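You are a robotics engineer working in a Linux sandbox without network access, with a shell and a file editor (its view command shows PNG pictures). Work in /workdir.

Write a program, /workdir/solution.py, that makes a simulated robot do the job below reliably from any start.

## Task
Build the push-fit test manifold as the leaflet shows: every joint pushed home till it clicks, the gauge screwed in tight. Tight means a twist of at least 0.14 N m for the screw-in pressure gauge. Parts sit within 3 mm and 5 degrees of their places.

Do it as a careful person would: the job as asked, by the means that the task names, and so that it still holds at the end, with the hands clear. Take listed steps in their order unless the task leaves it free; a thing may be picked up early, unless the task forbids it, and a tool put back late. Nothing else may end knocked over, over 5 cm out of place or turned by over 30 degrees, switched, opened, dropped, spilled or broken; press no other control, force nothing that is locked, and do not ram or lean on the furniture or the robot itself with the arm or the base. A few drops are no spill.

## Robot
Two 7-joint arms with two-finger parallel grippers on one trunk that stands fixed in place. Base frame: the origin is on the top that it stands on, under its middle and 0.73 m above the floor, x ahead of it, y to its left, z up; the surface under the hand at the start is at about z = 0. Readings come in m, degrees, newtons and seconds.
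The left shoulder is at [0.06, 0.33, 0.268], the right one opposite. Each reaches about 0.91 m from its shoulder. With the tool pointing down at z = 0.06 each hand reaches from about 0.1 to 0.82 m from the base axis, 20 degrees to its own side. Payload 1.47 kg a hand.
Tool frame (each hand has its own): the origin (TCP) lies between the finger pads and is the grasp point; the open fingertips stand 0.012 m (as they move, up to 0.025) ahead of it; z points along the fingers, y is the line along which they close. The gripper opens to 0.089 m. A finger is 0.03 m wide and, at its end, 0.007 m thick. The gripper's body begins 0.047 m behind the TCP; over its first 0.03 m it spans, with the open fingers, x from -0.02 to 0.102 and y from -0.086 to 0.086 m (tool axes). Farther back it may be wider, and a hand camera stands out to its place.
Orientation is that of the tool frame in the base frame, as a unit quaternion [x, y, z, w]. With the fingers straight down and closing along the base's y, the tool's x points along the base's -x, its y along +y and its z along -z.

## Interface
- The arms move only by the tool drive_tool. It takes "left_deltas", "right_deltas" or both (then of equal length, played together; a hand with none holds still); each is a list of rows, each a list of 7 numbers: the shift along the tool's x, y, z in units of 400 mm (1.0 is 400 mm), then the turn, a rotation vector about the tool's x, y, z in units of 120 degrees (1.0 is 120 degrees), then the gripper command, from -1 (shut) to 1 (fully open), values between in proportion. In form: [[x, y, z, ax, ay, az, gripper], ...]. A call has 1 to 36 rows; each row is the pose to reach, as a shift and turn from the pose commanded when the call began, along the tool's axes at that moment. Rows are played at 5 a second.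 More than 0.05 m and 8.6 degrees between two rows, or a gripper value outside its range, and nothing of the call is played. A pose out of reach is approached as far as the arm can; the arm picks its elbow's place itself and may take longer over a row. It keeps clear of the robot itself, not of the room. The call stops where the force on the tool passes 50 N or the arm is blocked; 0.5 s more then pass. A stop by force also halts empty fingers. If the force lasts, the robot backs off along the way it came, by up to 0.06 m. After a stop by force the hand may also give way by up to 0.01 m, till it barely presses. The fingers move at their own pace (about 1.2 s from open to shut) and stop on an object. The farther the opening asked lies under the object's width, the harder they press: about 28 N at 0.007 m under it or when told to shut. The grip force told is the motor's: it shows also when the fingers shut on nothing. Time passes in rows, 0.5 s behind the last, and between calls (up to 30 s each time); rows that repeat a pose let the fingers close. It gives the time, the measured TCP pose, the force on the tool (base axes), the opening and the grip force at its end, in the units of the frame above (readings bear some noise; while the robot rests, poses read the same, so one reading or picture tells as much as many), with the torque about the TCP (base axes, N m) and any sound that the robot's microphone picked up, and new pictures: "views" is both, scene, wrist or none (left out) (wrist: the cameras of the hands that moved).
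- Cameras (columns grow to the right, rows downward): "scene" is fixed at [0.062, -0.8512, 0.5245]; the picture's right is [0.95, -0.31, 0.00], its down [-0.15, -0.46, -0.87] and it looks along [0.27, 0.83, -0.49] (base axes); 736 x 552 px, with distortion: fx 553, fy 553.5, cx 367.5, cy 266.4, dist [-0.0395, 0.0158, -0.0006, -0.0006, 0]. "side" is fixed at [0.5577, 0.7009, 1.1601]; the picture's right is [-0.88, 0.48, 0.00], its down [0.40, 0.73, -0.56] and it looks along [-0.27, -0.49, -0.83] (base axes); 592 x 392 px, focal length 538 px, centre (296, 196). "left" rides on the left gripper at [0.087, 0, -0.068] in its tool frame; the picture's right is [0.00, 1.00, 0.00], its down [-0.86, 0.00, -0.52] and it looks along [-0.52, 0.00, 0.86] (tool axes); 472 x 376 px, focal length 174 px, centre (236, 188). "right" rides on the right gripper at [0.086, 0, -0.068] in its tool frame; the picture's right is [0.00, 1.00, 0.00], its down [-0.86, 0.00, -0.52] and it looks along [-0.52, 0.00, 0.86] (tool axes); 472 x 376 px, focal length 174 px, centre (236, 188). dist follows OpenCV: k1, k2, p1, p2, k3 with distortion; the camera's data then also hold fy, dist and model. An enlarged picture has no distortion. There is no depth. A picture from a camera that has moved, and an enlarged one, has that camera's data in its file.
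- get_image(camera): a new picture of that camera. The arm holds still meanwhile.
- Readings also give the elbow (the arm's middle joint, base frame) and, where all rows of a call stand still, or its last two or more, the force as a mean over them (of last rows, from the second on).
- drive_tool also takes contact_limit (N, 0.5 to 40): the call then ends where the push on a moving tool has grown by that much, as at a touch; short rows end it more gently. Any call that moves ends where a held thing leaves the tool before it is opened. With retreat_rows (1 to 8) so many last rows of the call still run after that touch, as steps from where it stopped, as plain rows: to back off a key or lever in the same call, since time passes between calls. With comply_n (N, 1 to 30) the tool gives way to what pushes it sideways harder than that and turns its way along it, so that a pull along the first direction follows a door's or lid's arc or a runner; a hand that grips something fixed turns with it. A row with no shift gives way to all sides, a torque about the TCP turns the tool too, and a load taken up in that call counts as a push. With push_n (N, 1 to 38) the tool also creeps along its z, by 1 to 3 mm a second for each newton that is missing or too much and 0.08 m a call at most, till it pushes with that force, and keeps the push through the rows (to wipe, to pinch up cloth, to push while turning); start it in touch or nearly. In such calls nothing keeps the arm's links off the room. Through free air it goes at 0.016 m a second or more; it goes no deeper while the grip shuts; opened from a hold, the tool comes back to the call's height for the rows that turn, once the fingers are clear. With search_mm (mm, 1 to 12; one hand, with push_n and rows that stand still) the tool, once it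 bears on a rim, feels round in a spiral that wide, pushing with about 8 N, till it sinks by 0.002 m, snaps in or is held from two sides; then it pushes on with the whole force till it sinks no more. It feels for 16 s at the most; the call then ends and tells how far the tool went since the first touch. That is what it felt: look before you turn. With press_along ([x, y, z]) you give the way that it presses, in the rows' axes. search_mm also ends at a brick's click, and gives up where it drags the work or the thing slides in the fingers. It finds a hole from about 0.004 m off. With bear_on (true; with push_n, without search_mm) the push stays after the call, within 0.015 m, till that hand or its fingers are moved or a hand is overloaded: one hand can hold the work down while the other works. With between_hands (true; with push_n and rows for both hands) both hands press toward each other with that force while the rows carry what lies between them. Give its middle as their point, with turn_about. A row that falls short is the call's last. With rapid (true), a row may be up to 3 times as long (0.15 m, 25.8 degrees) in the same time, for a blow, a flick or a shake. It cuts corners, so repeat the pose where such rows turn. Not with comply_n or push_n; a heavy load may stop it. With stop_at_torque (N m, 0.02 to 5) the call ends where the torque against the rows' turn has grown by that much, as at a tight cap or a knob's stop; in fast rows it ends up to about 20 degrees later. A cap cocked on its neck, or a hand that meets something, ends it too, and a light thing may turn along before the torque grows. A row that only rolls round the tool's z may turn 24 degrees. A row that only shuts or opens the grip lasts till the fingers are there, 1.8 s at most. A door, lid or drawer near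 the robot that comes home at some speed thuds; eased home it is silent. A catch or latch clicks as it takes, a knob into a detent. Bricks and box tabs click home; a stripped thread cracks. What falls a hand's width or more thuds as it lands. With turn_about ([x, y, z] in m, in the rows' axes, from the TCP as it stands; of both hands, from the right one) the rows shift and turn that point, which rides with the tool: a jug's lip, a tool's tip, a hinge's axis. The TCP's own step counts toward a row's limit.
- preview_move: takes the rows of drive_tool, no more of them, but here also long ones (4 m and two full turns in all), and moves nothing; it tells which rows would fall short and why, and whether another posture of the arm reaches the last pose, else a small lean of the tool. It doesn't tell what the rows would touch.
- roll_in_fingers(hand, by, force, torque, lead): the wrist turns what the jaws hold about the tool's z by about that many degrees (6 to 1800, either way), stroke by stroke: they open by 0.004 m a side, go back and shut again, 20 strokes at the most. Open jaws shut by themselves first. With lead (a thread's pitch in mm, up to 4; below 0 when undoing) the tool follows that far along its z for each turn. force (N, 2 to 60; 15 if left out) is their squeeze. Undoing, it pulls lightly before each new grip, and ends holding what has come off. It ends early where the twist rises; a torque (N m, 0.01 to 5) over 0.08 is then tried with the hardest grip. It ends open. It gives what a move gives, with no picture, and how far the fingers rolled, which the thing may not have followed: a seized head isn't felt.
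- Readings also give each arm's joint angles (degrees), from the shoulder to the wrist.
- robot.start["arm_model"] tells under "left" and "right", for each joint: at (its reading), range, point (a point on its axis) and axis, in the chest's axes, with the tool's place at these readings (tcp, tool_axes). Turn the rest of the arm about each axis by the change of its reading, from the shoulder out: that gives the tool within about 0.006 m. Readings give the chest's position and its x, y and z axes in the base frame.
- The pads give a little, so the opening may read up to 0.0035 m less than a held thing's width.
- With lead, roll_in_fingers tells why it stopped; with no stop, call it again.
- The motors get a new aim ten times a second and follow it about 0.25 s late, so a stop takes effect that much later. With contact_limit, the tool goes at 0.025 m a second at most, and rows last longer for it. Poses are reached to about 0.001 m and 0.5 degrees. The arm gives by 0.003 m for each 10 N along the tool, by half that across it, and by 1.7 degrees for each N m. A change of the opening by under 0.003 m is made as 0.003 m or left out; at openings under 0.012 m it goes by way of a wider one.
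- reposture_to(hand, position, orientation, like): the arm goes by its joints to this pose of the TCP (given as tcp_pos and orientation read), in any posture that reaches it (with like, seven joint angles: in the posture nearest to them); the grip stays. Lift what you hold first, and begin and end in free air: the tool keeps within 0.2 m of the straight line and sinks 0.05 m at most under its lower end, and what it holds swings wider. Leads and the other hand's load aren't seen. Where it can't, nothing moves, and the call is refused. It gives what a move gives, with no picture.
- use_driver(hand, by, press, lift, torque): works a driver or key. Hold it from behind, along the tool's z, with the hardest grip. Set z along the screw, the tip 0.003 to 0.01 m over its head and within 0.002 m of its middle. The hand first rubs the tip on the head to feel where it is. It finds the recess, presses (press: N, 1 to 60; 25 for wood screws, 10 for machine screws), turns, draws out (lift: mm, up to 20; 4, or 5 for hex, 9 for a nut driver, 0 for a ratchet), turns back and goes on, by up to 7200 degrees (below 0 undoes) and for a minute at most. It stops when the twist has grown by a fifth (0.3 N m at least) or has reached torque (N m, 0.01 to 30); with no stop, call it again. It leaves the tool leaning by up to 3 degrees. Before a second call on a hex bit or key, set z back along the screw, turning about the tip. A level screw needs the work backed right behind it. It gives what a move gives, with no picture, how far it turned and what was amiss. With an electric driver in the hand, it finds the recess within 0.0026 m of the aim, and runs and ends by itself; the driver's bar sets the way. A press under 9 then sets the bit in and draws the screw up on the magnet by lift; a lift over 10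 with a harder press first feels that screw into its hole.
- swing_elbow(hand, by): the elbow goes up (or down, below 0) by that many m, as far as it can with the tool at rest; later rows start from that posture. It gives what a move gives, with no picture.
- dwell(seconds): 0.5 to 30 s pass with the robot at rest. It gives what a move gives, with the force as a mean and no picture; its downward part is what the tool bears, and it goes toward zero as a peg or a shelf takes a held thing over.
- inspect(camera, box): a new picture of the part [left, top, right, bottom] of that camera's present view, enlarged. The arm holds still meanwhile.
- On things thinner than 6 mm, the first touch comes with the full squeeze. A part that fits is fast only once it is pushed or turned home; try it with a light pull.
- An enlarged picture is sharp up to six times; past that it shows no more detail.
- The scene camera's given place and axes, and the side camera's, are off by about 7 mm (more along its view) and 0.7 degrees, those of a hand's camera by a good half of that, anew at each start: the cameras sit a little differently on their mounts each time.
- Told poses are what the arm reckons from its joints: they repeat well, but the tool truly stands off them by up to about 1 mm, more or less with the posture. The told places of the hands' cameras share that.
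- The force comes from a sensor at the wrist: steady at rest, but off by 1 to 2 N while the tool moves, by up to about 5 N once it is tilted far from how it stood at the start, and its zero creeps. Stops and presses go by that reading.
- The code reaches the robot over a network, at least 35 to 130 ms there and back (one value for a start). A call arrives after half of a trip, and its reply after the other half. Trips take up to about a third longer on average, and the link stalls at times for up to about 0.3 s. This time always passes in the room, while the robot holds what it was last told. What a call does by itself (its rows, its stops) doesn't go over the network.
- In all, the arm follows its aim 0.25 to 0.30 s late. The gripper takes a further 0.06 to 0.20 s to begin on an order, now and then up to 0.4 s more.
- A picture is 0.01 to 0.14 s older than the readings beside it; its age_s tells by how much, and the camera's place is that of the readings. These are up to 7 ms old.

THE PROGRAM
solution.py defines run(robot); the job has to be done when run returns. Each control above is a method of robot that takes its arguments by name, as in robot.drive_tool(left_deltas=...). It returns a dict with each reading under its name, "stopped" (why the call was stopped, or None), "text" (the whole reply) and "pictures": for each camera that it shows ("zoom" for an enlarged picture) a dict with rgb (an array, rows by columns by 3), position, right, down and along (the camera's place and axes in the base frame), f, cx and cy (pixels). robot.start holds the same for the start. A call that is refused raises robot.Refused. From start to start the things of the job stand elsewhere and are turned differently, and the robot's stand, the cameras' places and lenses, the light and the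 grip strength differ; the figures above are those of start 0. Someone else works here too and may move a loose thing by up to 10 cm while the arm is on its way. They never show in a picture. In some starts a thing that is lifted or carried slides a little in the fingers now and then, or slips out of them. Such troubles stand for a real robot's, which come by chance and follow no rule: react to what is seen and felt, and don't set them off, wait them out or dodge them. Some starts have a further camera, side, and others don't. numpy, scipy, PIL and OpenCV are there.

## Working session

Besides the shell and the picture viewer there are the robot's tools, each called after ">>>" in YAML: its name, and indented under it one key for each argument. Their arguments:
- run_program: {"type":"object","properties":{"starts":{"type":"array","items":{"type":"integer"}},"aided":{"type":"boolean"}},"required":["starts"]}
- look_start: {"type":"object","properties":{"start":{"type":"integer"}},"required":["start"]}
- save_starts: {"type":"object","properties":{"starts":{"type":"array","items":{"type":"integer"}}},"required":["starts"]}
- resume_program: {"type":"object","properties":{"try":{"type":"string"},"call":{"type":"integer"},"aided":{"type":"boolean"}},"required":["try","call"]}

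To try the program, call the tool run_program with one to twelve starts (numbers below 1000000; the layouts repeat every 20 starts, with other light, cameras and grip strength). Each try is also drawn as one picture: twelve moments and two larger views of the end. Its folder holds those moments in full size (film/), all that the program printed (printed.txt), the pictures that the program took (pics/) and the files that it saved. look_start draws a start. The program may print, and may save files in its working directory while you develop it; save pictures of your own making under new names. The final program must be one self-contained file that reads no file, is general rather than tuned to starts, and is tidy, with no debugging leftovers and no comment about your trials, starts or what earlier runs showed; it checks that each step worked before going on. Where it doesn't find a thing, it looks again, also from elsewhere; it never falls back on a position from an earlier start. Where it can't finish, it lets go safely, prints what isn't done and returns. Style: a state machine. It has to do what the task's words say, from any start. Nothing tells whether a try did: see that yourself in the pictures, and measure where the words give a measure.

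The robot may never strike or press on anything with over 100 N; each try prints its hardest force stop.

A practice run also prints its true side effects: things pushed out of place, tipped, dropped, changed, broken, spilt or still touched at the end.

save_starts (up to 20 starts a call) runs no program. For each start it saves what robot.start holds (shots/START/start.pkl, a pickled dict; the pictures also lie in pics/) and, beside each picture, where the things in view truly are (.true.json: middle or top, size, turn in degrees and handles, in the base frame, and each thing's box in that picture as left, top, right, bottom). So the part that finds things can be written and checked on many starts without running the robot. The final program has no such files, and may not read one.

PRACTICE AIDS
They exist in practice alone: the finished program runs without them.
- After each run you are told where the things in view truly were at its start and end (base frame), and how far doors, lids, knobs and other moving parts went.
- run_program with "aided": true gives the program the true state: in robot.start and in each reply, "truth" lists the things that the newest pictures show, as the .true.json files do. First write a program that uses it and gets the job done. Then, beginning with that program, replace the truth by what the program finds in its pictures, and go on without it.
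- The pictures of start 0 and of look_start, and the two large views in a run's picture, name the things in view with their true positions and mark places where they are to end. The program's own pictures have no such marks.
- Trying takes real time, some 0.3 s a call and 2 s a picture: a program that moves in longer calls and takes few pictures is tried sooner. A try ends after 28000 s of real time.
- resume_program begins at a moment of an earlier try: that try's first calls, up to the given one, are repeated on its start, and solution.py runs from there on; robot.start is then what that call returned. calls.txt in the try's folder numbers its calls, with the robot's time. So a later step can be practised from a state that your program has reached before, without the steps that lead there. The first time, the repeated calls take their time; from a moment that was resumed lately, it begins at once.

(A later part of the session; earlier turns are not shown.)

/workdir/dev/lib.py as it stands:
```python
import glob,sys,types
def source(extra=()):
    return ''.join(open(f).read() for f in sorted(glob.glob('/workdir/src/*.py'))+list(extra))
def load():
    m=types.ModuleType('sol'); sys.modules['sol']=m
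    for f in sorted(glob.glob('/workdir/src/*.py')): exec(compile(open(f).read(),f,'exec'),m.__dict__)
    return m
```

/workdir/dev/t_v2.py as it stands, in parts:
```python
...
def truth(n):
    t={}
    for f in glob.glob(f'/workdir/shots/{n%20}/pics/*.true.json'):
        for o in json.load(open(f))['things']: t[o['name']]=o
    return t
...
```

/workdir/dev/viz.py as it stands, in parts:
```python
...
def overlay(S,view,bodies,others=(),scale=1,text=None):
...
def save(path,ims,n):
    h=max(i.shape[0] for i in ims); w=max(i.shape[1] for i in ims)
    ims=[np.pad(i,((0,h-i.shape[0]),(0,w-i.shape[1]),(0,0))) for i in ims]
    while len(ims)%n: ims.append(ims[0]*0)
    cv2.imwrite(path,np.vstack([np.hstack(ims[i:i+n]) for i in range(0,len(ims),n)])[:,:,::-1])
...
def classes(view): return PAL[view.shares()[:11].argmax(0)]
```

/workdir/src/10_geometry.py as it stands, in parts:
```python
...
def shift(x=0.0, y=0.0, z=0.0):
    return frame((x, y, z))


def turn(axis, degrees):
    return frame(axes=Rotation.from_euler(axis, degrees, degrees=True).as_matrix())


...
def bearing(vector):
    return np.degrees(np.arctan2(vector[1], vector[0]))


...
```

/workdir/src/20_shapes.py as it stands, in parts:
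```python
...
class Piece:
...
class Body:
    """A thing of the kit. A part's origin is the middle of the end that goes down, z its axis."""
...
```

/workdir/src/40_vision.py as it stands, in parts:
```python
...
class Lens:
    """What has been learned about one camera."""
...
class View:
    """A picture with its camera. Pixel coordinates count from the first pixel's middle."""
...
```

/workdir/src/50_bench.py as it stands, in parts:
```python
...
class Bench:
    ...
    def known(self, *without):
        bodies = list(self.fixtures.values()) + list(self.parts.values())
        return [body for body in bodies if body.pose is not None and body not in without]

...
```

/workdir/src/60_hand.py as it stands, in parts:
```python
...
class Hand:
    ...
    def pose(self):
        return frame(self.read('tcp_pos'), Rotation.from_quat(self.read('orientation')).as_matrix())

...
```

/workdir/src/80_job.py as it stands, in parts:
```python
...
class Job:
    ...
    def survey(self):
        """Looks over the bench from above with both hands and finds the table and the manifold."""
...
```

>>> run_program:
  starts: [43,46,47,49,51,52,54,58]
  aided: true

```text
start 43: the program ran to its end; ended at 68 s after 51 calls; force stops 0; side effects: none; picture: runs/010_start43/film.png
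truly, at the start (base frame, m): red-taped copper pipe middle [0.295, 0.335, 0.07], turned -90.0 degrees; blue-taped copper pipe middle [0.295, 0.275, 0.043], turned -90.0 degrees; green-taped copper pipe middle [0.215, 0.335, 0.055], turned -90.0 degrees; push-fit gauge fitting middle [0.159, -0.278, 0.013], turned 168.0 degrees; screw-in pressure gauge middle [0.348, -0.11, 0.022], turned 70.0 degrees; push-fit relief valve middle [0.138, -0.065, 0.012], turned 152.0 degrees; push-fit shut-off valve middle [0.207, -0.378, 0.016], turned -113.0 degrees; yellow-taped copper pipe middle [0.209, 0.415, 0.008], turned -63.0 degrees; push-fit stop end middle [0.277, -0.108, 0.016], turned 163.0 degrees; leaflet middle [0.524, 0.0, 0.133], turned -90.0 degrees
truly, at the end (base frame, m): red-taped copper pipe middle [0.295, 0.335, 0.07], turned -90.0 degrees; blue-taped copper pipe middle [0.295, 0.275, 0.043], turned -90.0 degrees; green-taped copper pipe middle [0.215, 0.335, 0.055], turned -90.0 degrees; push-fit gauge fitting middle [0.159, -0.278, 0.013], turned 168.0 degrees; screw-in pressure gauge middle [0.348, -0.11, 0.022], turned 70.0 degrees; push-fit relief valve middle [0.138, -0.065, 0.012], turned 152.0 degrees; push-fit shut-off valve middle [0.207, -0.378, 0.016], turned -113.0 degrees; yellow-taped copper pipe middle [0.209, 0.415, 0.008], turned -63.0 degrees; push-fit stop end middle [0.277, -0.108, 0.016], turned 163.0 degrees; leaflet middle [0.524, 0.0, 0.133], turned -90.0 degrees
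manifold [ 0.2154 -0.0003 -0.    ] -0.42 [(array([ 1.2, -2.7, -4.6]), array([-0.09,  0.07,  0.08])), (array([ 4.3, -0.9, -2.4]), array([-0.05,  0.2 ,  0.17]))]
push-fit gauge fitting no way to get the hand there
clock 68.4

start 46: the program ran to its end; ended at 75 s after 51 calls; force stops 0; side effects: none; picture: runs/010_start46/film.png
truly, at the start (base frame, m): red-taped copper pipe middle [0.295, 0.335, 0.07], turned -90.0 degrees; blue-taped copper pipe middle [0.295, 0.275, 0.043], turned -90.0 degrees; green-taped copper pipe middle [0.215, 0.335, 0.055], turned -90.0 degrees; push-fit gauge fitting middle [0.289, -0.522, 0.013], turned -167.0 degrees; screw-in pressure gauge middle [0.344, -0.23, 0.022], turned 67.0 degrees; push-fit relief valve middle [0.277, -0.183, 0.013], turned 96.0 degrees; push-fit shut-off valve middle [0.292, 0.029, 0.011], turned -150.0 degrees; yellow-taped copper pipe middle [0.147, 0.009, 0.008], turned -3.0 degrees; push-fit stop end middle [0.06, -0.207, 0.016], turned -133.0 degrees; leaflet middle [0.523, 0.047, 0.133], turned -88.0 degrees
truly, at the end (base frame, m): red-taped copper pipe middle [0.295, 0.335, 0.07], turned -90.0 degrees; blue-taped copper pipe middle [0.295, 0.275, 0.043], turned -90.0 degrees; green-taped copper pipe middle [0.215, 0.335, 0.055], turned -90.0 degrees; push-fit gauge fitting middle [0.289, -0.522, 0.013], turned -167.0 degrees; screw-in pressure gauge middle [0.344, -0.23, 0.022], turned 67.0 degrees; push-fit relief valve middle [0.277, -0.183, 0.013], turned 96.0 degrees; push-fit shut-off valve middle [0.292, 0.029, 0.011], turned -150.0 degrees; yellow-taped copper pipe middle [0.147, 0.009, 0.008], turned -3.0 degrees; push-fit stop end middle [0.06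, -0.207, 0.016], turned -133.0 degrees; leaflet middle [0.523, 0.047, 0.133], turned -88.0 degrees
manifold [ 0.2152  0.0008 -0.    ] -0.21 [(array([-2.1, -1.2, -4.9]), array([-0.09, -0.04, -0.  ])), (array([ 1.1,  2. , -5.7]), array([ 0.04, -0.47, -0.09]))]
push-fit stop end no way to get the hand there
clock 75.1

start 47: the program ran to its end; ended at 73 s after 54 calls; force stops 0; side effects: none; picture: runs/010_start47/film.png
truly, at the start (base frame, m): red-taped copper pipe middle [0.345, 0.285, 0.07], turned -90.0 degrees; blue-taped copper pipe middle [0.345, 0.225, 0.043], turned -90.0 degrees; green-taped copper pipe middle [0.265, 0.285, 0.055], turned -90.0 degrees; push-fit gauge fitting middle [0.411, -0.532, 0.013], turned -95.0 degrees; screw-in pressure gauge middle [0.467, -0.315, 0.022], turned 73.0 degrees; push-fit relief valve middle [0.377, -0.203, 0.012], turned -166.0 degrees; push-fit shut-off valve middle [0.213, -0.277, 0.015], turned 90.0 degrees; yellow-taped copper pipe middle [0.365, -0.079, 0.008], turned -32.0 degrees; push-fit stop end middle [0.188, -0.376, 0.016], turned -48.0 degrees; leaflet middle [0.578, -0.001, 0.133], turned -91.0 degrees
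truly, at the end (base frame, m): red-taped copper pipe middle [0.345, 0.285, 0.07], turned -90.0 degrees; blue-taped copper pipe middle [0.345, 0.225, 0.043], turned -90.0 degrees; green-taped copper pipe middle [0.265, 0.285, 0.055], turned -90.0 degrees; push-fit gauge fitting middle [0.411, -0.532, 0.013], turned -95.0 degrees; screw-in pressure gauge middle [0.467, -0.315, 0.022], turned 73.0 degrees; push-fit relief valve middle [0.377, -0.203, 0.012], turned -166.0 degrees; push-fit shut-off valve middle [0.213, -0.277, 0.015], turned 90.0 degrees; yellow-taped copper pipe middle [0.365, -0.079, 0.008], turned -32.0 degrees; push-fit stop end middle [0.188, -0.376, 0.016], turned -48.0 degrees
manifold [ 0.2643 -0.0509 -0.    ] -0.32 [(array([-2.8, -0.3, -1.5]), array([-0.15,  0.7 , -0.77])), (array([4.6, 2.3, 3.1]), array([-0.71,  0.12,  0.01]))]
clock 72.6

start 49: the program ran to its end; ended at 67 s after 48 calls; force stops 0; side effects: none; picture: runs/010_start49/film.png
truly, at the start (base frame, m): red-taped copper pipe middle [0.395, 0.335, 0.07], turned -90.0 degrees; blue-taped copper pipe middle [0.395, 0.275, 0.043], turned -90.0 degrees; green-taped copper pipe middle [0.315, 0.335, 0.055], turned -90.0 degrees; push-fit gauge fitting middle [0.154, -0.234, 0.013], turned -41.0 degrees; screw-in pressure gauge middle [0.167, -0.343, 0.022], turned 169.0 degrees; push-fit relief valve middle [0.457, -0.266, 0.015], turned 12.0 degrees; push-fit shut-off valve middle [0.482, -0.198, 0.011], turned -40.0 degrees; yellow-taped copper pipe middle [0.435, 0.41, 0.008], turned 119.0 degrees; push-fit stop end middle [0.157, -0.064, 0.016], turned 12.0 degrees; leaflet middle [0.583, 0.094, 0.133], turned -85.0 degrees
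truly, at the end (base frame, m): red-taped copper pipe middle [0.395, 0.335, 0.07], turned -90.0 degrees; blue-taped copper pipe middle [0.395, 0.275, 0.043], turned -90.0 degrees; green-taped copper pipe middle [0.315, 0.335, 0.055], turned -90.0 degrees; push-fit gauge fitting middle [0.154, -0.234, 0.013], turned -41.0 degrees; screw-in pressure gauge middle [0.167, -0.343, 0.022], turned 169.0 degrees; push-fit relief valve middle [0.457, -0.266, 0.015], turned 12.0 degrees; push-fit shut-off valve middle [0.482, -0.198, 0.011], turned -40.0 degrees; yellow-taped copper pipe middle [0.435, 0.41, 0.008], turned 119.0 degrees; push-fit stop end middle [0.157, -0.064, 0.016], turned 12.0 degrees; leaflet middle [0.583, 0.094, 0.133], turned -85.0 degrees
manifold [ 0.3144  0.0002 -0.    ] -0.44 [(array([ 3.9,  0.2, -5.4]), array([-0.22, -0.24, -0.38])), (array([-0.9, -0.9,  2.1]), array([-0.45, -0.63,  0.14]))]
push-fit gauge fitting no way to get the hand there
screw-in pressure gauge no way to get the hand there
clock 66.8

start 51: the program ran to its end; ended at 78 s after 54 calls; force stops 0; side effects: none; picture: runs/010_start51/film.png
truly, at the start (base frame, m): red-taped copper pipe middle [0.295, 0.335, 0.07], turned -90.0 degrees; blue-taped copper pipe middle [0.295, 0.275, 0.043], turned -90.0 degrees; green-taped copper pipe middle [0.215, 0.335, 0.055], turned -90.0 degrees; push-fit gauge fitting middle [0.266, -0.334, 0.018], turned 36.0 degrees; screw-in pressure gauge middle [0.293, -0.145, 0.022], turned 46.0 degrees; push-fit relief valve middle [0.035, -0.164, 0.012], turned -167.0 degrees; push-fit shut-off valve middle [0.331, 0.154, 0.011], turned 73.0 degrees; yellow-taped copper pipe middle [0.3, 0.419, 0.008], turned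 141.0 degrees; push-fit stop end middle [0.134, -0.067, 0.016], turned 14.0 degrees; leaflet middle [0.465, 0.074, 0.133], turned -91.0 degrees
truly, at the end (base frame, m): red-taped copper pipe middle [0.295, 0.335, 0.07], turned -90.0 degrees; blue-taped copper pipe middle [0.295, 0.275, 0.043], turned -90.0 degrees; green-taped copper pipe middle [0.215, 0.335, 0.055], turned -90.0 degrees; push-fit gauge fitting middle [0.266, -0.334, 0.018], turned 36.0 degrees; screw-in pressure gauge middle [0.293, -0.145, 0.022], turned 46.0 degrees; push-fit relief valve middle [0.035, -0.164, 0.012], turned -167.0 degrees; push-fit shut-off valve middle [0.331, 0.154, 0.011], turned 73.0 degrees; yellow-taped copper pipe middle [0.3, 0.419, 0.008], turned 141.0 degrees; push-fit stop end middle [0.134, -0.067, 0.016], turned 14.0 degrees; leaflet middle [0.465, 0.074, 0.133], turned -91.0 degrees
manifold [ 0.2139 -0.0005 -0.    ] -0.24 [(array([-1.5,  3.1, -6.7]), array([-0.65,  0.26, -0.05])), (array([ 2.6,  0.1, -4.3]), array([-0.21, -0.44, -0.18]))]
clock 78.2

start 52: the program crashed; ended at 6 s after 12 calls; force stops 0; side effects: none; picture: runs/010_start52/film.png
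truly, at the start (base frame, m): red-taped copper pipe middle [0.295, 0.435, 0.07], turned -90.0 degrees; blue-taped copper pipe middle [0.295, 0.375, 0.043], turned -90.0 degrees; green-taped copper pipe middle [0.215, 0.435, 0.055], turned -90.0 degrees; push-fit gauge fitting middle [0.156, -0.094, 0.013], turned -92.0 degrees; screw-in pressure gauge middle [0.036, -0.186, 0.022], turned -167.0 degrees; push-fit relief valve middle [0.331, -0.297, 0.018], turned 131.0 degrees; push-fit shut-off valve middle [0.214, -0.195, 0.019], turned 114.0 degrees; yellow-taped copper pipe middle [0.275, 0.166, 0.008], turned -13.0 degrees; push-fit stop end middle [0.192, -0.269, 0.021], turned 43.0 degrees; leaflet middle [0.524, 0.1, 0.133], turned -90.0 degrees
truly, at the end (base frame, m): red-taped copper pipe middle [0.295, 0.435, 0.07], turned -90.0 degrees; blue-taped copper pipe middle [0.295, 0.375, 0.043], turned -90.0 degrees; green-taped copper pipe middle [0.215, 0.435, 0.055], turned -90.0 degrees; push-fit gauge fitting middle [0.156, -0.094, 0.013], turned -92.0 degrees; screw-in pressure gauge middle [0.036, -0.186, 0.022], turned -167.0 degrees; push-fit relief valve middle [0.331, -0.297, 0.018], turned 131.0 degrees; push-fit shut-off valve middle [0.214, -0.195, 0.019], turned 114.0 degrees; yellow-taped copper pipe middle [0.275, 0.166, 0.008], turned -13.0 degrees; push-fit stop end middle [0.192, -0.269, 0.021], turned 43.0 degrees
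Traceback (most recent call last):
  File "solution.py", line 1495, in run
    job.survey(); job.calibrate()
    ~~~~~~~~~~^^
  File "solution.py", line 1451, in survey
    hand.rest = self.resting_moves(hand, 0.27, 0.38)[0].posture
                ~~~~~~~~~~~~~~~~~~~~~~~~~~~~~~~~~~~~^^^
IndexError: list index out of range

start 54: the program ran to its end; ended at 75 s after 51 calls; force stops 0; side effects: none; picture: runs/010_start54/film.png
truly, at the start (base frame, m): red-taped copper pipe middle [0.345, 0.335, 0.07], turned -90.0 degrees; blue-taped copper pipe middle [0.345, 0.275, 0.043], turned -90.0 degrees; green-taped copper pipe middle [0.265, 0.335, 0.055], turned -90.0 degrees; push-fit gauge fitting middle [0.403, -0.191, 0.013], turned 74.0 degrees; screw-in pressure gauge middle [0.254, -0.412, 0.027], turned -128.0 degrees; push-fit relief valve middle [0.321, -0.514, 0.012], turned 57.0 degrees; push-fit shut-off valve middle [0.357, -0.131, 0.011], turned -107.0 degrees; yellow-taped copper pipe middle [0.185, 0.353, 0.008], turned -98.0 degrees; push-fit stop end middle [0.324, 0.061, 0.016], turned -121.0 degrees; leaflet middle [0.556, -0.05, 0.133], turned -85.0 degrees
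truly, at the end (base frame, m): red-taped copper pipe middle [0.345, 0.335, 0.07], turned -90.0 degrees; blue-taped copper pipe middle [0.345, 0.275, 0.043], turned -90.0 degrees; green-taped copper pipe middle [0.265, 0.335, 0.055], turned -90.0 degrees; push-fit gauge fitting middle [0.403, -0.191, 0.013], turned 74.0 degrees; screw-in pressure gauge middle [0.254, -0.412, 0.027], turned -128.0 degrees; push-fit relief valve middle [0.321, -0.514, 0.012], turned 57.0 degrees; push-fit shut-off valve middle [0.357, -0.131, 0.011], turned -107.0 degrees; yellow-taped copper pipe middle [0.185, 0.353, 0.008], turned -98.0 degrees; push-fit stop end middle [0.324, 0.061, 0.016], turned -121.0 degrees; leaflet middle [0.556, -0.05, 0.133], turned -85.0 degrees
manifold [ 0.2648 -0.001  -0.    ] -0.35 [(array([-2.7,  2.1,  3.7]), array([-0.34,  0.81, -0.07])), (array([-1.5, -0.5, -3. ]), array([-0.74, -0.15,  0.02]))]
yellow-taped copper pipe no way to get the hand there
clock 74.8

start 58: the program ran to its end; ended at 81 s after 56 calls; force stops 0; side effects: none; picture: runs/010_start58/film.png
truly, at the start (base frame, m): red-taped copper pipe middle [0.295, 0.235, 0.07], turned -90.0 degrees; blue-taped copper pipe middle [0.295, 0.175, 0.043], turned -90.0 degrees; green-taped copper pipe middle [0.215, 0.235, 0.055], turned -90.0 degrees; push-fit gauge fitting middle [0.369, -0.27, 0.013], turned -91.0 degrees; screw-in pressure gauge middle [0.082, -0.089, 0.022], turned 165.0 degrees; push-fit relief valve middle [0.062, -0.479, 0.012], turned -153.0 degrees; push-fit shut-off valve middle [0.361, -0.096, 0.011], turned -51.0 degrees; yellow-taped copper pipe middle [0.348, 0.054, 0.008], turned -144.0 degrees; push-fit stop end middle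 [0.289, -0.403, 0.021], turned 37.0 degrees; leaflet middle [0.524, -0.1, 0.133], turned -90.0 degrees
truly, at the end (base frame, m): red-taped copper pipe middle [0.295, 0.235, 0.07], turned -90.0 degrees; blue-taped copper pipe middle [0.295, 0.175, 0.043], turned -90.0 degrees; green-taped copper pipe middle [0.215, 0.235, 0.055], turned -90.0 degrees; push-fit gauge fitting middle [0.369, -0.27, 0.013], turned -91.0 degrees; screw-in pressure gauge middle [0.082, -0.089, 0.022], turned 165.0 degrees; push-fit relief valve middle [0.062, -0.479, 0.012], turned -153.0 degrees; push-fit shut-off valve middle [0.361, -0.096, 0.011], turned -51.0 degrees; yellow-taped copper pipe middle [0.348, 0.054, 0.008], turned -144.0 degrees; push-fit stop end middle [0.289, -0.403, 0.021], turned 37.0 degrees; leaflet middle [0.524, -0.1, 0.133], turned -90.0 degrees
manifold [ 0.2146 -0.1005 -0.    ] -0.25 [(array([0.2, 2.7, 5.6]), array([-0.  ,  0.6 , -0.12])), (array([1. , 1.5, 2.3]), array([-0.37, -1.09,  0.09]))]
clock 81.1
```

```bash
cd /workdir; df -h /workdir | tail -1; du -sh runs/010*
```

```text
/dev/vda        252G  2.0G   80G   3% /
50M	runs/010_start43
50M	runs/010_start46
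51M	runs/010_start47
48M	runs/010_start49
51M	runs/010_start51
16M	runs/010_start52
49M	runs/010_start54
51M	runs/010_start58
```

```bash
cd /workdir && wc -l src/*.py && cat > dev/replay.py <<'EOF'
import sys,pickle,time,json,glob; sys.path.insert(0,'/workdir/dev')
from t_v2 import *
def entries(d):
    f=open(d+'/log.pkl','rb'); out=[]
    while True:
        try: out.append(pickle.load(f))
        except EOFError: return out
class Done(BaseException): pass
class Replay:
    class Refused(Exception): pass
    def __init__(s,d): s.E=entries(d); s.start=s.E[0][2]; s.k=0
    def note(s,*a): print(*a)
    def __getattr__(s,name):
        def call(**kw):
            s.k+=1
            if s.k>=len(s.E): raise Done()
            n,k,r=s.E[s.k]
            if n!=name: print('DIVERGED',s.k,n,name); raise Done()
            if isinstance(r,str): raise s.Refused(r)
            return r
        return call
def data(n):
    d=pickle.load(open(glob.glob(f'/workdir/runs/010_start{n}')[0]+'/data.pkl','rb')); vs=[]
    for name,tone,told,corr,table,f,c,sc in d['views']:
        v=View(tone.astype(np.float32),told,Lens(corr,table=table),f,c,[Body(a,[Piece(*p) for p in ps],[],pose=po,front=fr) for a,ps,po,fr in sc]); vs.append((name,v))
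    return vs,d['fix'],d['extent']
EOF
cat > dev/t3.py <<'EOF'
from replay import *
job=Job(Replay('runs/010_start52'))
try: job.survey()
except IndexError: pass
print(job.bench.extent.ravel(),{k:(f.pose[:2,3],bearing(f.pose[:3,0]).round(1)) for k,f in job.bench.fixtures.items()})
for n in (43,46,47,49,51,54,58):
    vs,fix,ext=data(n); T=truth(n); M=np.array(T['red-taped copper pipe']['centre'][:2])-[.08,.335]; l=T['leaflet']
    L=shift(*l['centre'][:2])@turn('z',l['yaw']+90)@shift(-.097)
    print(n,(ext-M).ravel(),[(k,np.round((p[:2,3]-(M if k!='leaflet' else L[:2,3]))*1000),round(bearing(p[:3,0])-(k=='leaflet')*(l['yaw']+90))) for k,p in fix.items()])
b=job.bench
viz.save('view/a.png',[cv2.resize(x,None,fx=.55,fy=.55,interpolation=cv2.INTER_AREA) for v in job.overviews for x in (viz.overlay(S,v,b.known(),b.known()),viz.classes(v))],2)
EOF
python dev/t3.py
```

```text
   78 src/10_geometry.py
  152 src/20_shapes.py
  204 src/30_arm.py
  343 src/40_vision.py
  157 src/50_bench.py
  172 src/60_hand.py
  275 src/70_planner.py
   89 src/80_job.py
 1470 total
[-0.1674 -0.3575  0.6362  0.7515] {'manifold': (array([0.211 , 0.1041]), np.float64(0.3)), 'board': (array([ 0.2577, -0.2264]), np.float64(179.6)), 'rack': (array([0.2491, 0.4064]), np.float64(0.3)), 'leaflet': (array([0.4229, 0.1037]), np.float64(0.2))}
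43 [-0.3628 -0.6538  0.438   0.6438] [('manifold', array([ 0., -0.]), 0), ('board', array([  49., -328.]), 0), ('rack', array([ 47., 300.]), 0), ('leaflet', array([ 3., -1.]), 0)]
46 [-0.371  -0.649   0.4302  0.6533] [('manifold', array([0., 1.]), 0), ('board', array([  48., -323.]), 0), ('rack', array([ 40., 308.]), 0), ('leaflet', array([-1.,  3.]), 0)]
47 [-0.3785 -0.6547  0.4257  0.6434] [('manifold', array([-1., -1.]), 0), ('board', array([  44., -327.]), -1), ('rack', array([ 36., 294.]), 180), ('leaflet', array([ 4., -3.]), 0)]
49 [-0.3804 -0.6469  0.423   0.6602] [('manifold', array([-1.,  0.]), 0), ('board', array([  45., -325.]), 0), ('rack', array([ 36., 309.]), 180), ('leaflet', array([-2.,  3.]), 0)]
51 [-0.3747 -0.6468  0.4241  0.653 ] [('manifold', array([-1., -1.]), 0), ('board', array([  38., -321.]), 0), ('rack', array([ 39., 305.]), 0), ('leaflet', array([-2.,  1.]), -1)]
54 [-0.3847 -0.6589  0.4233  0.6501] [('manifold', array([-0., -1.]), 0), ('board', array([  39., -326.]), 0), ('rack', array([ 35., 303.]), 0), ('leaflet', array([-3., -2.]), 0)]
58 [-0.39   -0.6692  0.4256  0.6621] [('manifold', array([-0., -0.]), 0), ('board', array([  39., -331.]), 0), ('rack', array([ 33., 309.]), 0), ('leaflet', array([-2., -6.]), 0)]
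```

View /workdir/view/a.png

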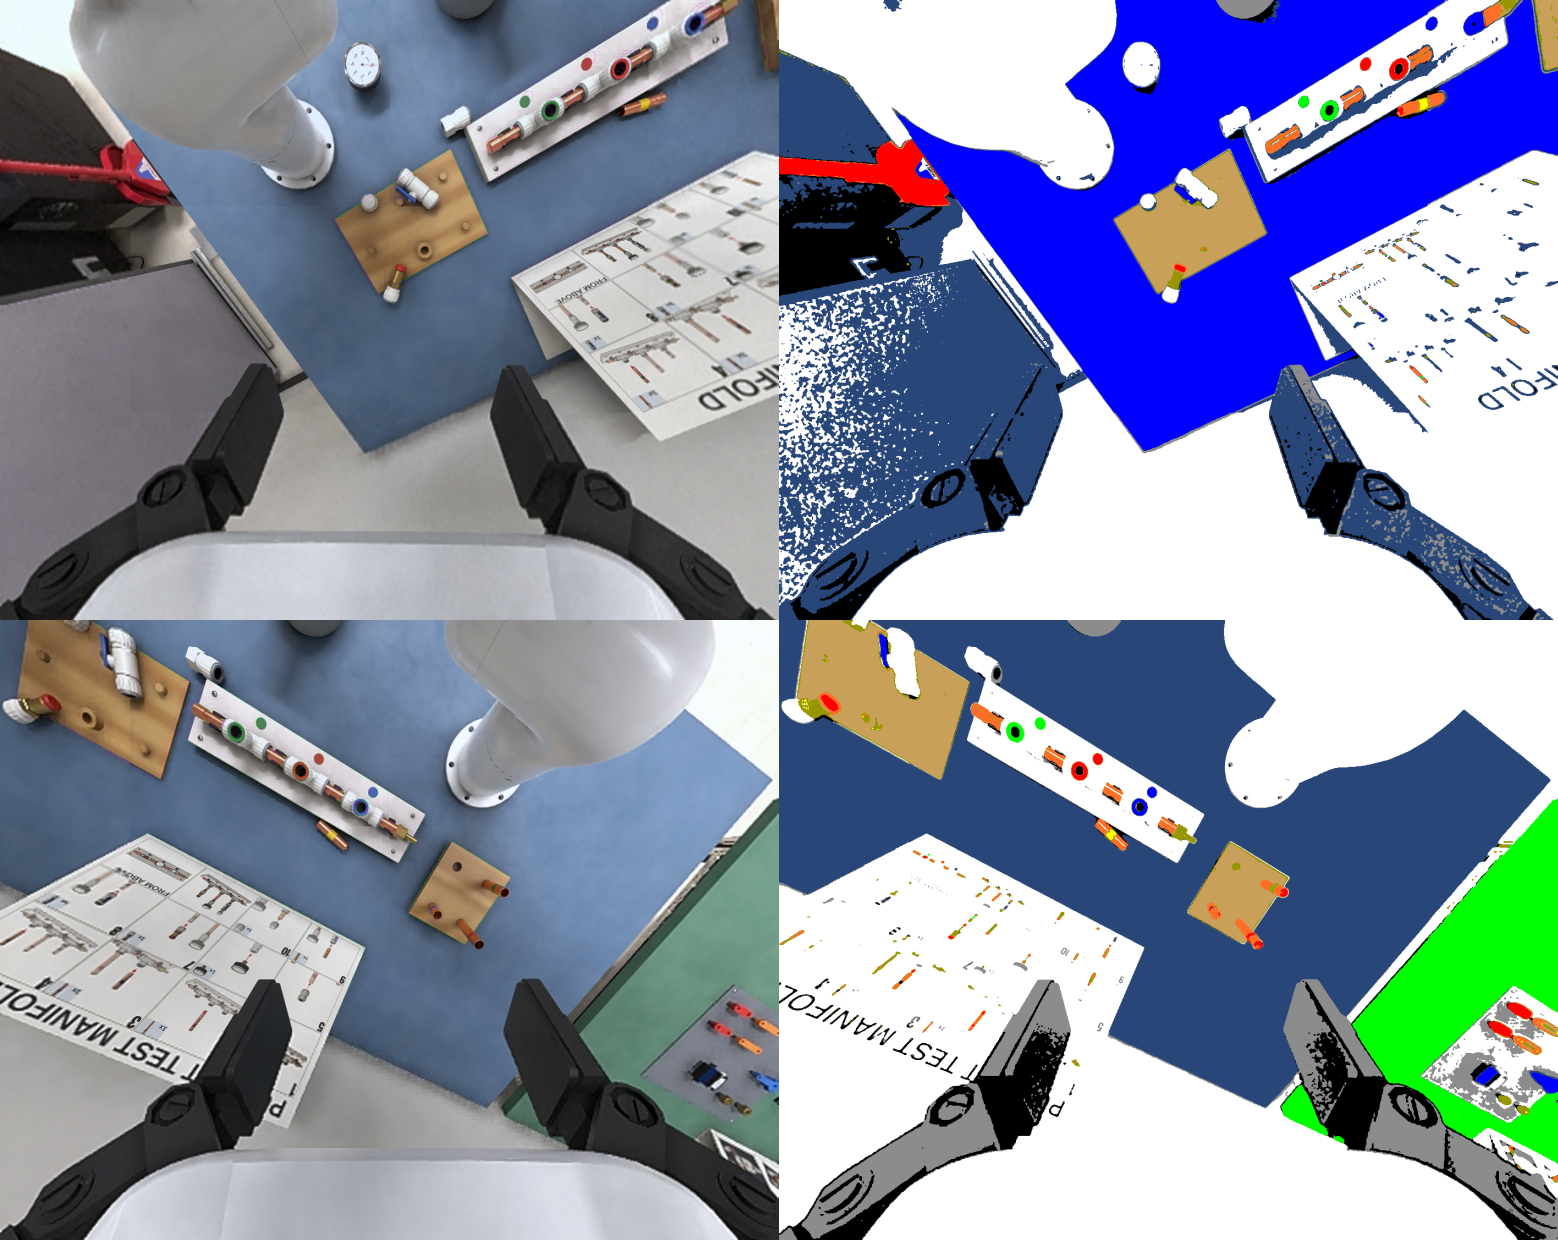

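```bash
cd /workdir && ls -la . src dev runs && wc -l src/*.py && cat src/10_geometry.py src/20_shapes.py
```

```text
.:
total 124
drwxr-xr-x 11 agent agent  4096 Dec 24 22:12 .
drwxr-xr-x 22 root  root   4096 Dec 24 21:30 ..
drwxr-xr-x  2 agent agent  4096 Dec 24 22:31 dev
drwxr-xr-x  2 agent agent  4096 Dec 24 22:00 exp
drwxr-xr-x  2 agent agent  4096 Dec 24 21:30 pics
drwxr-xr-x 21 agent agent  4096 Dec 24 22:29 runs
drwxr-xr-x 22 agent agent  4096 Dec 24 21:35 shots
-rw-r--r--  1 agent agent 80655 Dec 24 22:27 solution.py
drwxr-xr-x  2 agent agent  4096 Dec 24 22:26 src
drwxr-xr-x  3 agent agent  4096 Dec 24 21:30 start0
drwxr-xr-x  2 agent agent  4096 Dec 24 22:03 tools
drwxr-xr-x  2 agent agent  4096 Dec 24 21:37 view

dev:
total 60
drwxr-xr-x  2 agent agent 4096 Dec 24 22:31 .
drwxr-xr-x 11 agent agent 4096 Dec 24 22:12 ..
-rw-r--r--  1 agent agent  122 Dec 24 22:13 build.py
-rw-r--r--  1 agent agent 1019 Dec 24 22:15 c2.py
-rw-r--r--  1 agent agent 1608 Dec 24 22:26 fake.py
-rw-r--r--  1 agent agent 1454 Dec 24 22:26 hooks.py
-rw-r--r--  1 agent agent  319 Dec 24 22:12 lib.py
-rw-r--r--  1 agent agent 1076 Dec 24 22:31 replay.py
-rw-r--r--  1 agent agent  789 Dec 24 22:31 t3.py
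-rw-r--r--  1 agent agent  921 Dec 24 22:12 t_arm.py
-rw-r--r--  1 agent agent 1545 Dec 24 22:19 t_v1.py
-rw-r--r--  1 agent agent 2262 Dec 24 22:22 t_v2.py
-rw-r--r--  1 agent agent 1272 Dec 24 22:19 viz.py
-rw-r--r--  1 agent agent 1457 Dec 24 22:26 x_data.py
-rw-r--r--  1 agent agent 1744 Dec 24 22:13 x_survey.py

runs:
total 84
drwxr-xr-x 21 agent agent 4096 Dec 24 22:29 .
drwxr-xr-x 11 agent agent 4096 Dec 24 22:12 ..
drwxr-xr-x  4 agent agent 4096 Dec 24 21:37 002_start14
drwxr-xr-x  4 agent agent 4096 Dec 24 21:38 003_start14
drwxr-xr-x  3 agent agent 4096 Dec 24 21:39 004_start2
drwxr-xr-x  4 agent agent 4096 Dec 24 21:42 005_start0
drwxr-xr-x  4 agent agent 4096 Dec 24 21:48 006_start0
drwxr-xr-x  4 agent agent 4096 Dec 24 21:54 007_start0
drwxr-xr-x  4 agent agent 4096 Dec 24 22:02 008_start0
drwxr-xr-x  4 agent agent 4096 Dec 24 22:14 009_start20
drwxr-xr-x  4 agent agent 4096 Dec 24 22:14 009_start31
drwxr-xr-x  4 agent agent 4096 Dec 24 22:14 009_start32
drwxr-xr-x  4 agent agent 4096 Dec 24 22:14 009_start38
drwxr-xr-x  4 agent agent 4096 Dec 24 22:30 010_start43
drwxr-xr-x  4 agent agent 4096 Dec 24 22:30 010_start46
drwxr-xr-x  4 agent agent 4096 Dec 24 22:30 010_start47
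drwxr-xr-x  4 agent agent 4096 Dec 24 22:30 010_start49
drwxr-xr-x  4 agent agent 4096 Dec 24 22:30 010_start51
drwxr-xr-x  4 agent agent 4096 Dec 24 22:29 010_start52
drwxr-xr-x  4 agent agent 4096 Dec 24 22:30 010_start54
drwxr-xr-x  4 agent agent 4096 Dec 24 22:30 010_start58

src:
total 100
drwxr-xr-x  2 agent agent  4096 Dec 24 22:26 .
drwxr-xr-x 11 agent agent  4096 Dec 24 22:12 ..
-rw-r--r--  1 agent agent  2054 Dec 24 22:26 10_geometry.py
-rw-r--r--  1 agent agent  6960 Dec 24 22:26 20_shapes.py
-rw-r--r--  1 agent agent 12025 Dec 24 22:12 30_arm.py
-rw-r--r--  1 agent agent 19144 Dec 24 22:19 40_vision.py
-rw-r--r--  1 agent agent  8584 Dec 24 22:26 50_bench.py
-rw-r--r--  1 agent agent  8907 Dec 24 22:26 60_hand.py
-rw-r--r--  1 agent agent 15910 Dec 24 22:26 70_planner.py
-rw-r--r--  1 agent agent  4160 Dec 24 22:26 80_job.py
   78 src/10_geometry.py
  152 src/20_shapes.py
  204 src/30_arm.py
  343 src/40_vision.py
  157 src/50_bench.py
  172 src/60_hand.py
  275 src/70_planner.py
   89 src/80_job.py
 1470 total
import itertools
from dataclasses import dataclass, field

import cv2
import numpy as np
from scipy.sparse.csgraph import dijkstra
from scipy.spatial.transform import Rotation

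MM = 0.001
UP = np.array([0.0, 0.0, 1.0])


class Setback(Exception):
    """A step did not come out as it should; the job takes stock and tries again."""


class NoWay(Setback):
    """The planner found no clear way."""


# ---------------------------------------------------------------------------
# Poses are 4 x 4 matrices; lengths are in metres unless a name says otherwise.
# ---------------------------------------------------------------------------

def frame(origin=(0, 0, 0), axes=None):
    pose = np.eye(4)
    pose[:3, 3] = origin
    if axes is not None:
        pose[:3, :3] = axes
    return pose


def shift(x=0.0, y=0.0, z=0.0):
    return frame((x, y, z))


def turn(axis, degrees):
    return frame(axes=Rotation.from_euler(axis, degrees, degrees=True).as_matrix())


def nudge(vector):
    """The pose for a shift (first three) and a rotation vector in radians (last three)."""
    return frame(vector[:3], cv2.Rodrigues(np.array(vector[3:], float))[0])


def inverse(pose):
    return frame(-pose[:3, 3] @ pose[:3, :3], pose[:3, :3].T)


def carry(pose, points):
    return np.asarray(points) @ pose[:3, :3].T + pose[:3, 3]


def unit(vector):
    return vector / np.maximum(np.linalg.norm(vector, axis=-1, keepdims=True), 1e-12)


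def rotation_vector(pose):
    """In degrees."""
    return Rotation.from_matrix(pose[:3, :3]).as_rotvec(degrees=True)


def bearing(vector):
    return np.degrees(np.arctan2(vector[1], vector[0]))


def wrapped(degrees):
    return (degrees + 180.0) % 360.0 - 180.0


def lean(pose):
    """Degrees between the pose's z and straight up."""
    return np.degrees(np.arccos(np.clip(pose[2, 2], -1, 1)))


def tool_pose(position, yaw=0.0, pitch=0.0):
    """Fingers down. At yaw 0 the camera is on the robot's side; pitch leans the fingertips to it."""
    return shift(*position) @ turn('z', yaw) @ turn('y', 180 + pitch)


# ---------------------------------------------------------------------------
# What the kit looks like. A shape is a set of coloured convex pieces for the
# cameras and a few coarse solids for keeping clear. Sizes are given in mm.
# ---------------------------------------------------------------------------

@dataclass
class Piece:
    corners: np.ndarray
    colour: str
    layer: int = 2      # lower layers are painted first, whatever their distance


@dataclass
class Solid:
    pose: np.ndarray
    half: np.ndarray
    round: bool         # a cylinder along z, else a box


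def lathe(colour, *profile, sides=36, at=np.eye(4), layer=2):
    """A convex turned piece along z; the profile is a series of (height, radius)."""
    angles = np.arange(sides) * 2 * np.pi / sides
    rings = [np.c_[r * np.cos(angles), r * np.sin(angles), np.full(sides, z)] for z, r in profile]
    return Piece(carry(at, np.vstack(rings) * MM), colour, layer)


def block(colour, xs, ys, zs, at=np.eye(4), layer=2):
    return Piece(carry(at, np.array(list(itertools.product(xs, ys, zs))) * MM), colour, layer)


def cylinder(radius, bottom, top, at=np.eye(4)):
    return Solid(at @ shift(z=(bottom + top) / 2 * MM), np.array([radius, 1e3, (top - bottom) / 2]) * MM, True)


def box(xs, ys, zs, at=np.eye(4)):
    spans = np.array([xs, ys, zs]) * MM
    return Solid(at @ shift(*spans.mean(1)), np.abs(spans[:, 1] - spans[:, 0]) / 2, False)


def spot(x, y, z=0.0):
    return shift(x * MM, y * MM, z * MM)


@dataclass(eq=False)
class Body:
    """A thing of the kit. A part's origin is the middle of the end that goes down, z its axis."""
    name: str
    pieces: list
    solids: list
    length: float = 0.0
    radius: float = 0.0
    grips: tuple = ()   # (from, to, radius): the stretches of the axis where the fingers may hold it
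    pose: np.ndarray = None
    front: int = 0      # bodies with a higher number are painted over those with a lower one

    def point(self, height):
        return carry(self.pose, [0, 0, height])

    def middle(self):
        return self.point(self.length / 2)

    def placed_solids(self):
        return [Solid(self.pose @ solid.pose, solid.half, solid.round) for solid in self.solids]


def socket_pieces(at=np.eye(4), collet='grey'):
    """The collet and ribbed nut of a push-fit socket whose mouth is at z = 0, facing down."""
    return [lathe('black', (-0.05, 7.9), at=at),
            lathe(collet, (0, 11), (3, 11), at=at),
            lathe('white', (3, 12.3), (4.2, 13.3), (16, 13.3), (18, 11.6), at=at)]


def make_pipe(colour, length, tape):
    pieces = [lathe('copper', (0, 7.5), (tape[0], 7.5)),
              lathe(colour, (tape[0], 7.6), (tape[1], 7.6)),
              lathe('copper', (tape[1], 7.5), (length, 7.5))]
    return Body(colour + ' pipe', pieces, [cylinder(7.5, 0, length)], length * MM, 7.5 * MM, ((0, length, 7.5),))


def make_parts():
    lever_side, nut = spot(0, 0, 37) @ turn('y', 90), (4, 16, 13.3)
    parts = [
        make_pipe('red', 130, (94, 106)),
        make_pipe('blue', 75, (39, 51)),
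        make_pipe('green', 100, (64, 76)),
        make_pipe('yellow', 60, (24, 36)),
        Body('gauge fitting',
             socket_pieces() + [lathe('white', (18, 11.5), (27, 11.5)),
                                lathe('white', (27, 12.9), (41, 12.9)),
                                lathe('black', (41.05, 6.5))],
             [cylinder(13.5, 0, 41)], 41 * MM, 13.4 * MM, (nut, (27, 41, 12.9))),
        Body('gauge',
             [lathe('brass', (0, 6.5), (12, 6.5)), lathe('brass', (12, 8), (20, 8)),
              lathe('black', (20, 24.5), (38, 24.5)), lathe('chrome', (38, 25), (43, 25)),
              lathe('white', (43.05, 22))],
             [cylinder(8, 0, 20), cylinder(25, 20, 43)], 43 * MM, 25 * MM, ((20, 43, 25),)),
        Body('relief valve',
             socket_pieces() + [lathe('white', (18, 11.5), (26.5, 11.5)),
                                lathe('brass', (27, 11.9), (35.5, 11.9)),
                                lathe('brass', (35.5, 9), (59, 9)),
                                lathe('red', (59, 10.3), (66, 10.3), (68, 8.5))],
             [cylinder(13.4, 0, 36), cylinder(10.5, 36, 68)], 68 * MM, 13.4 * MM, (nut, (56, 68, 10.3))),
        Body('shut-off valve',
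             socket_pieces() + socket_pieces(spot(0, 0, 74) @ turn('x', 180))
             + [lathe('white', (18, 11.5), (21, 11.5)), lathe('white', (53, 11.5), (56, 11.5)),
                lathe('white', (21, 11.6), (23, 12.9), (51, 12.9), (53, 11.6)),
                lathe('white', (12, 6.5), (18.8, 6.5), at=lever_side),
                block('blue', (18.8, 23.5), (-5, 5), (29.5, 66.5))],
             [cylinder(13.4, 0, 74), box((12, 25), (-6.5, 6.5), (29.5, 66.5))], 74 * MM, 13.4 * MM,
             (nut, (58, 70, 13.3))),
        Body('stop end',
             socket_pieces() + [lathe('white', (18, 11.5), (26, 11.5), (28.5, 10.6), (31, 9.2))],
             [cylinder(13.4, 0, 31)], 31 * MM, 13.4 * MM, (nut,))]
    return {part.name: part for part in parts}


TEES = {'green': -95, 'red': 0, 'blue': 95}     # mm along the manifold's y; its dots lie toward -x
TEE_TOP = 72
BOARD_TOP = 5
PEGS = ((-45, 80), (-45, 0), (45, 80), (0, -80))
CUP = (45, 0)


def make_fixtures():
    header = spot(0, 0, 36) @ turn('x', -90)
    pieces = [block('white', (-44, 44), (-184, 184), (0, 20), layer=0),
              lathe('copper', (-178, 7.5), (160, 7.5), at=header, layer=1),
              lathe('brass', (160, 10), (178, 10), at=header), lathe('brass', (178, 4), (198, 4), at=header)]
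    solids = [box((-44, 44), (-184, 184), (0, 20)), cylinder(14, -180, 185, header), cylinder(5, 185, 210, header)]
    for colour, y in TEES.items():
        pieces += [lathe(colour, (20, 7), at=spot(-31, y), layer=1),
                   lathe('white', (y - 33, 13), (y + 33, 13), at=header, layer=1.5)]
        pieces += socket_pieces(spot(0, y, TEE_TOP) @ turn('x', 180), colour)
        solids.append(cylinder(13.5, 20, TEE_TOP, spot(0, y)))
    manifold = Body('manifold', pieces, solids)

    board = Body('board',
                 [block('wood', (-75, 75), (-110, 110), (0, BOARD_TOP), layer=0),
                  lathe('wood', (5, 13.5), (14, 13.5), at=spot(*CUP)), lathe('black', (14.05, 7), at=spot(*CUP))],
                 [box((-75, 75), (-110, 110), (-20, BOARD_TOP)), cylinder(13.5, 0, 15, spot(*CUP))]
                 + [cylinder(6.5, 0, 16, spot(*peg)) for peg in PEGS])

    rack_box = (-70, 70), (-60, 60), (0, 22)
    rack = Body('rack', [block('wood', *rack_box, layer=0)], [box(*rack_box)])

    sheet = turn('y', 35)
    leaflet = Body('leaflet', [block('white', (0, 1), (-210, 210), (0, 110), at=sheet),
                               block('hidden', (0, 1), (-210, 210), (110, 323), at=sheet)],
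                   [box((0, 120), (-210, 210), (0, 325), sheet), box((110, 200), (-210, 210), (0, 160))])
    return {body.name: body for body in (manifold, board, rack, leaflet)}
```

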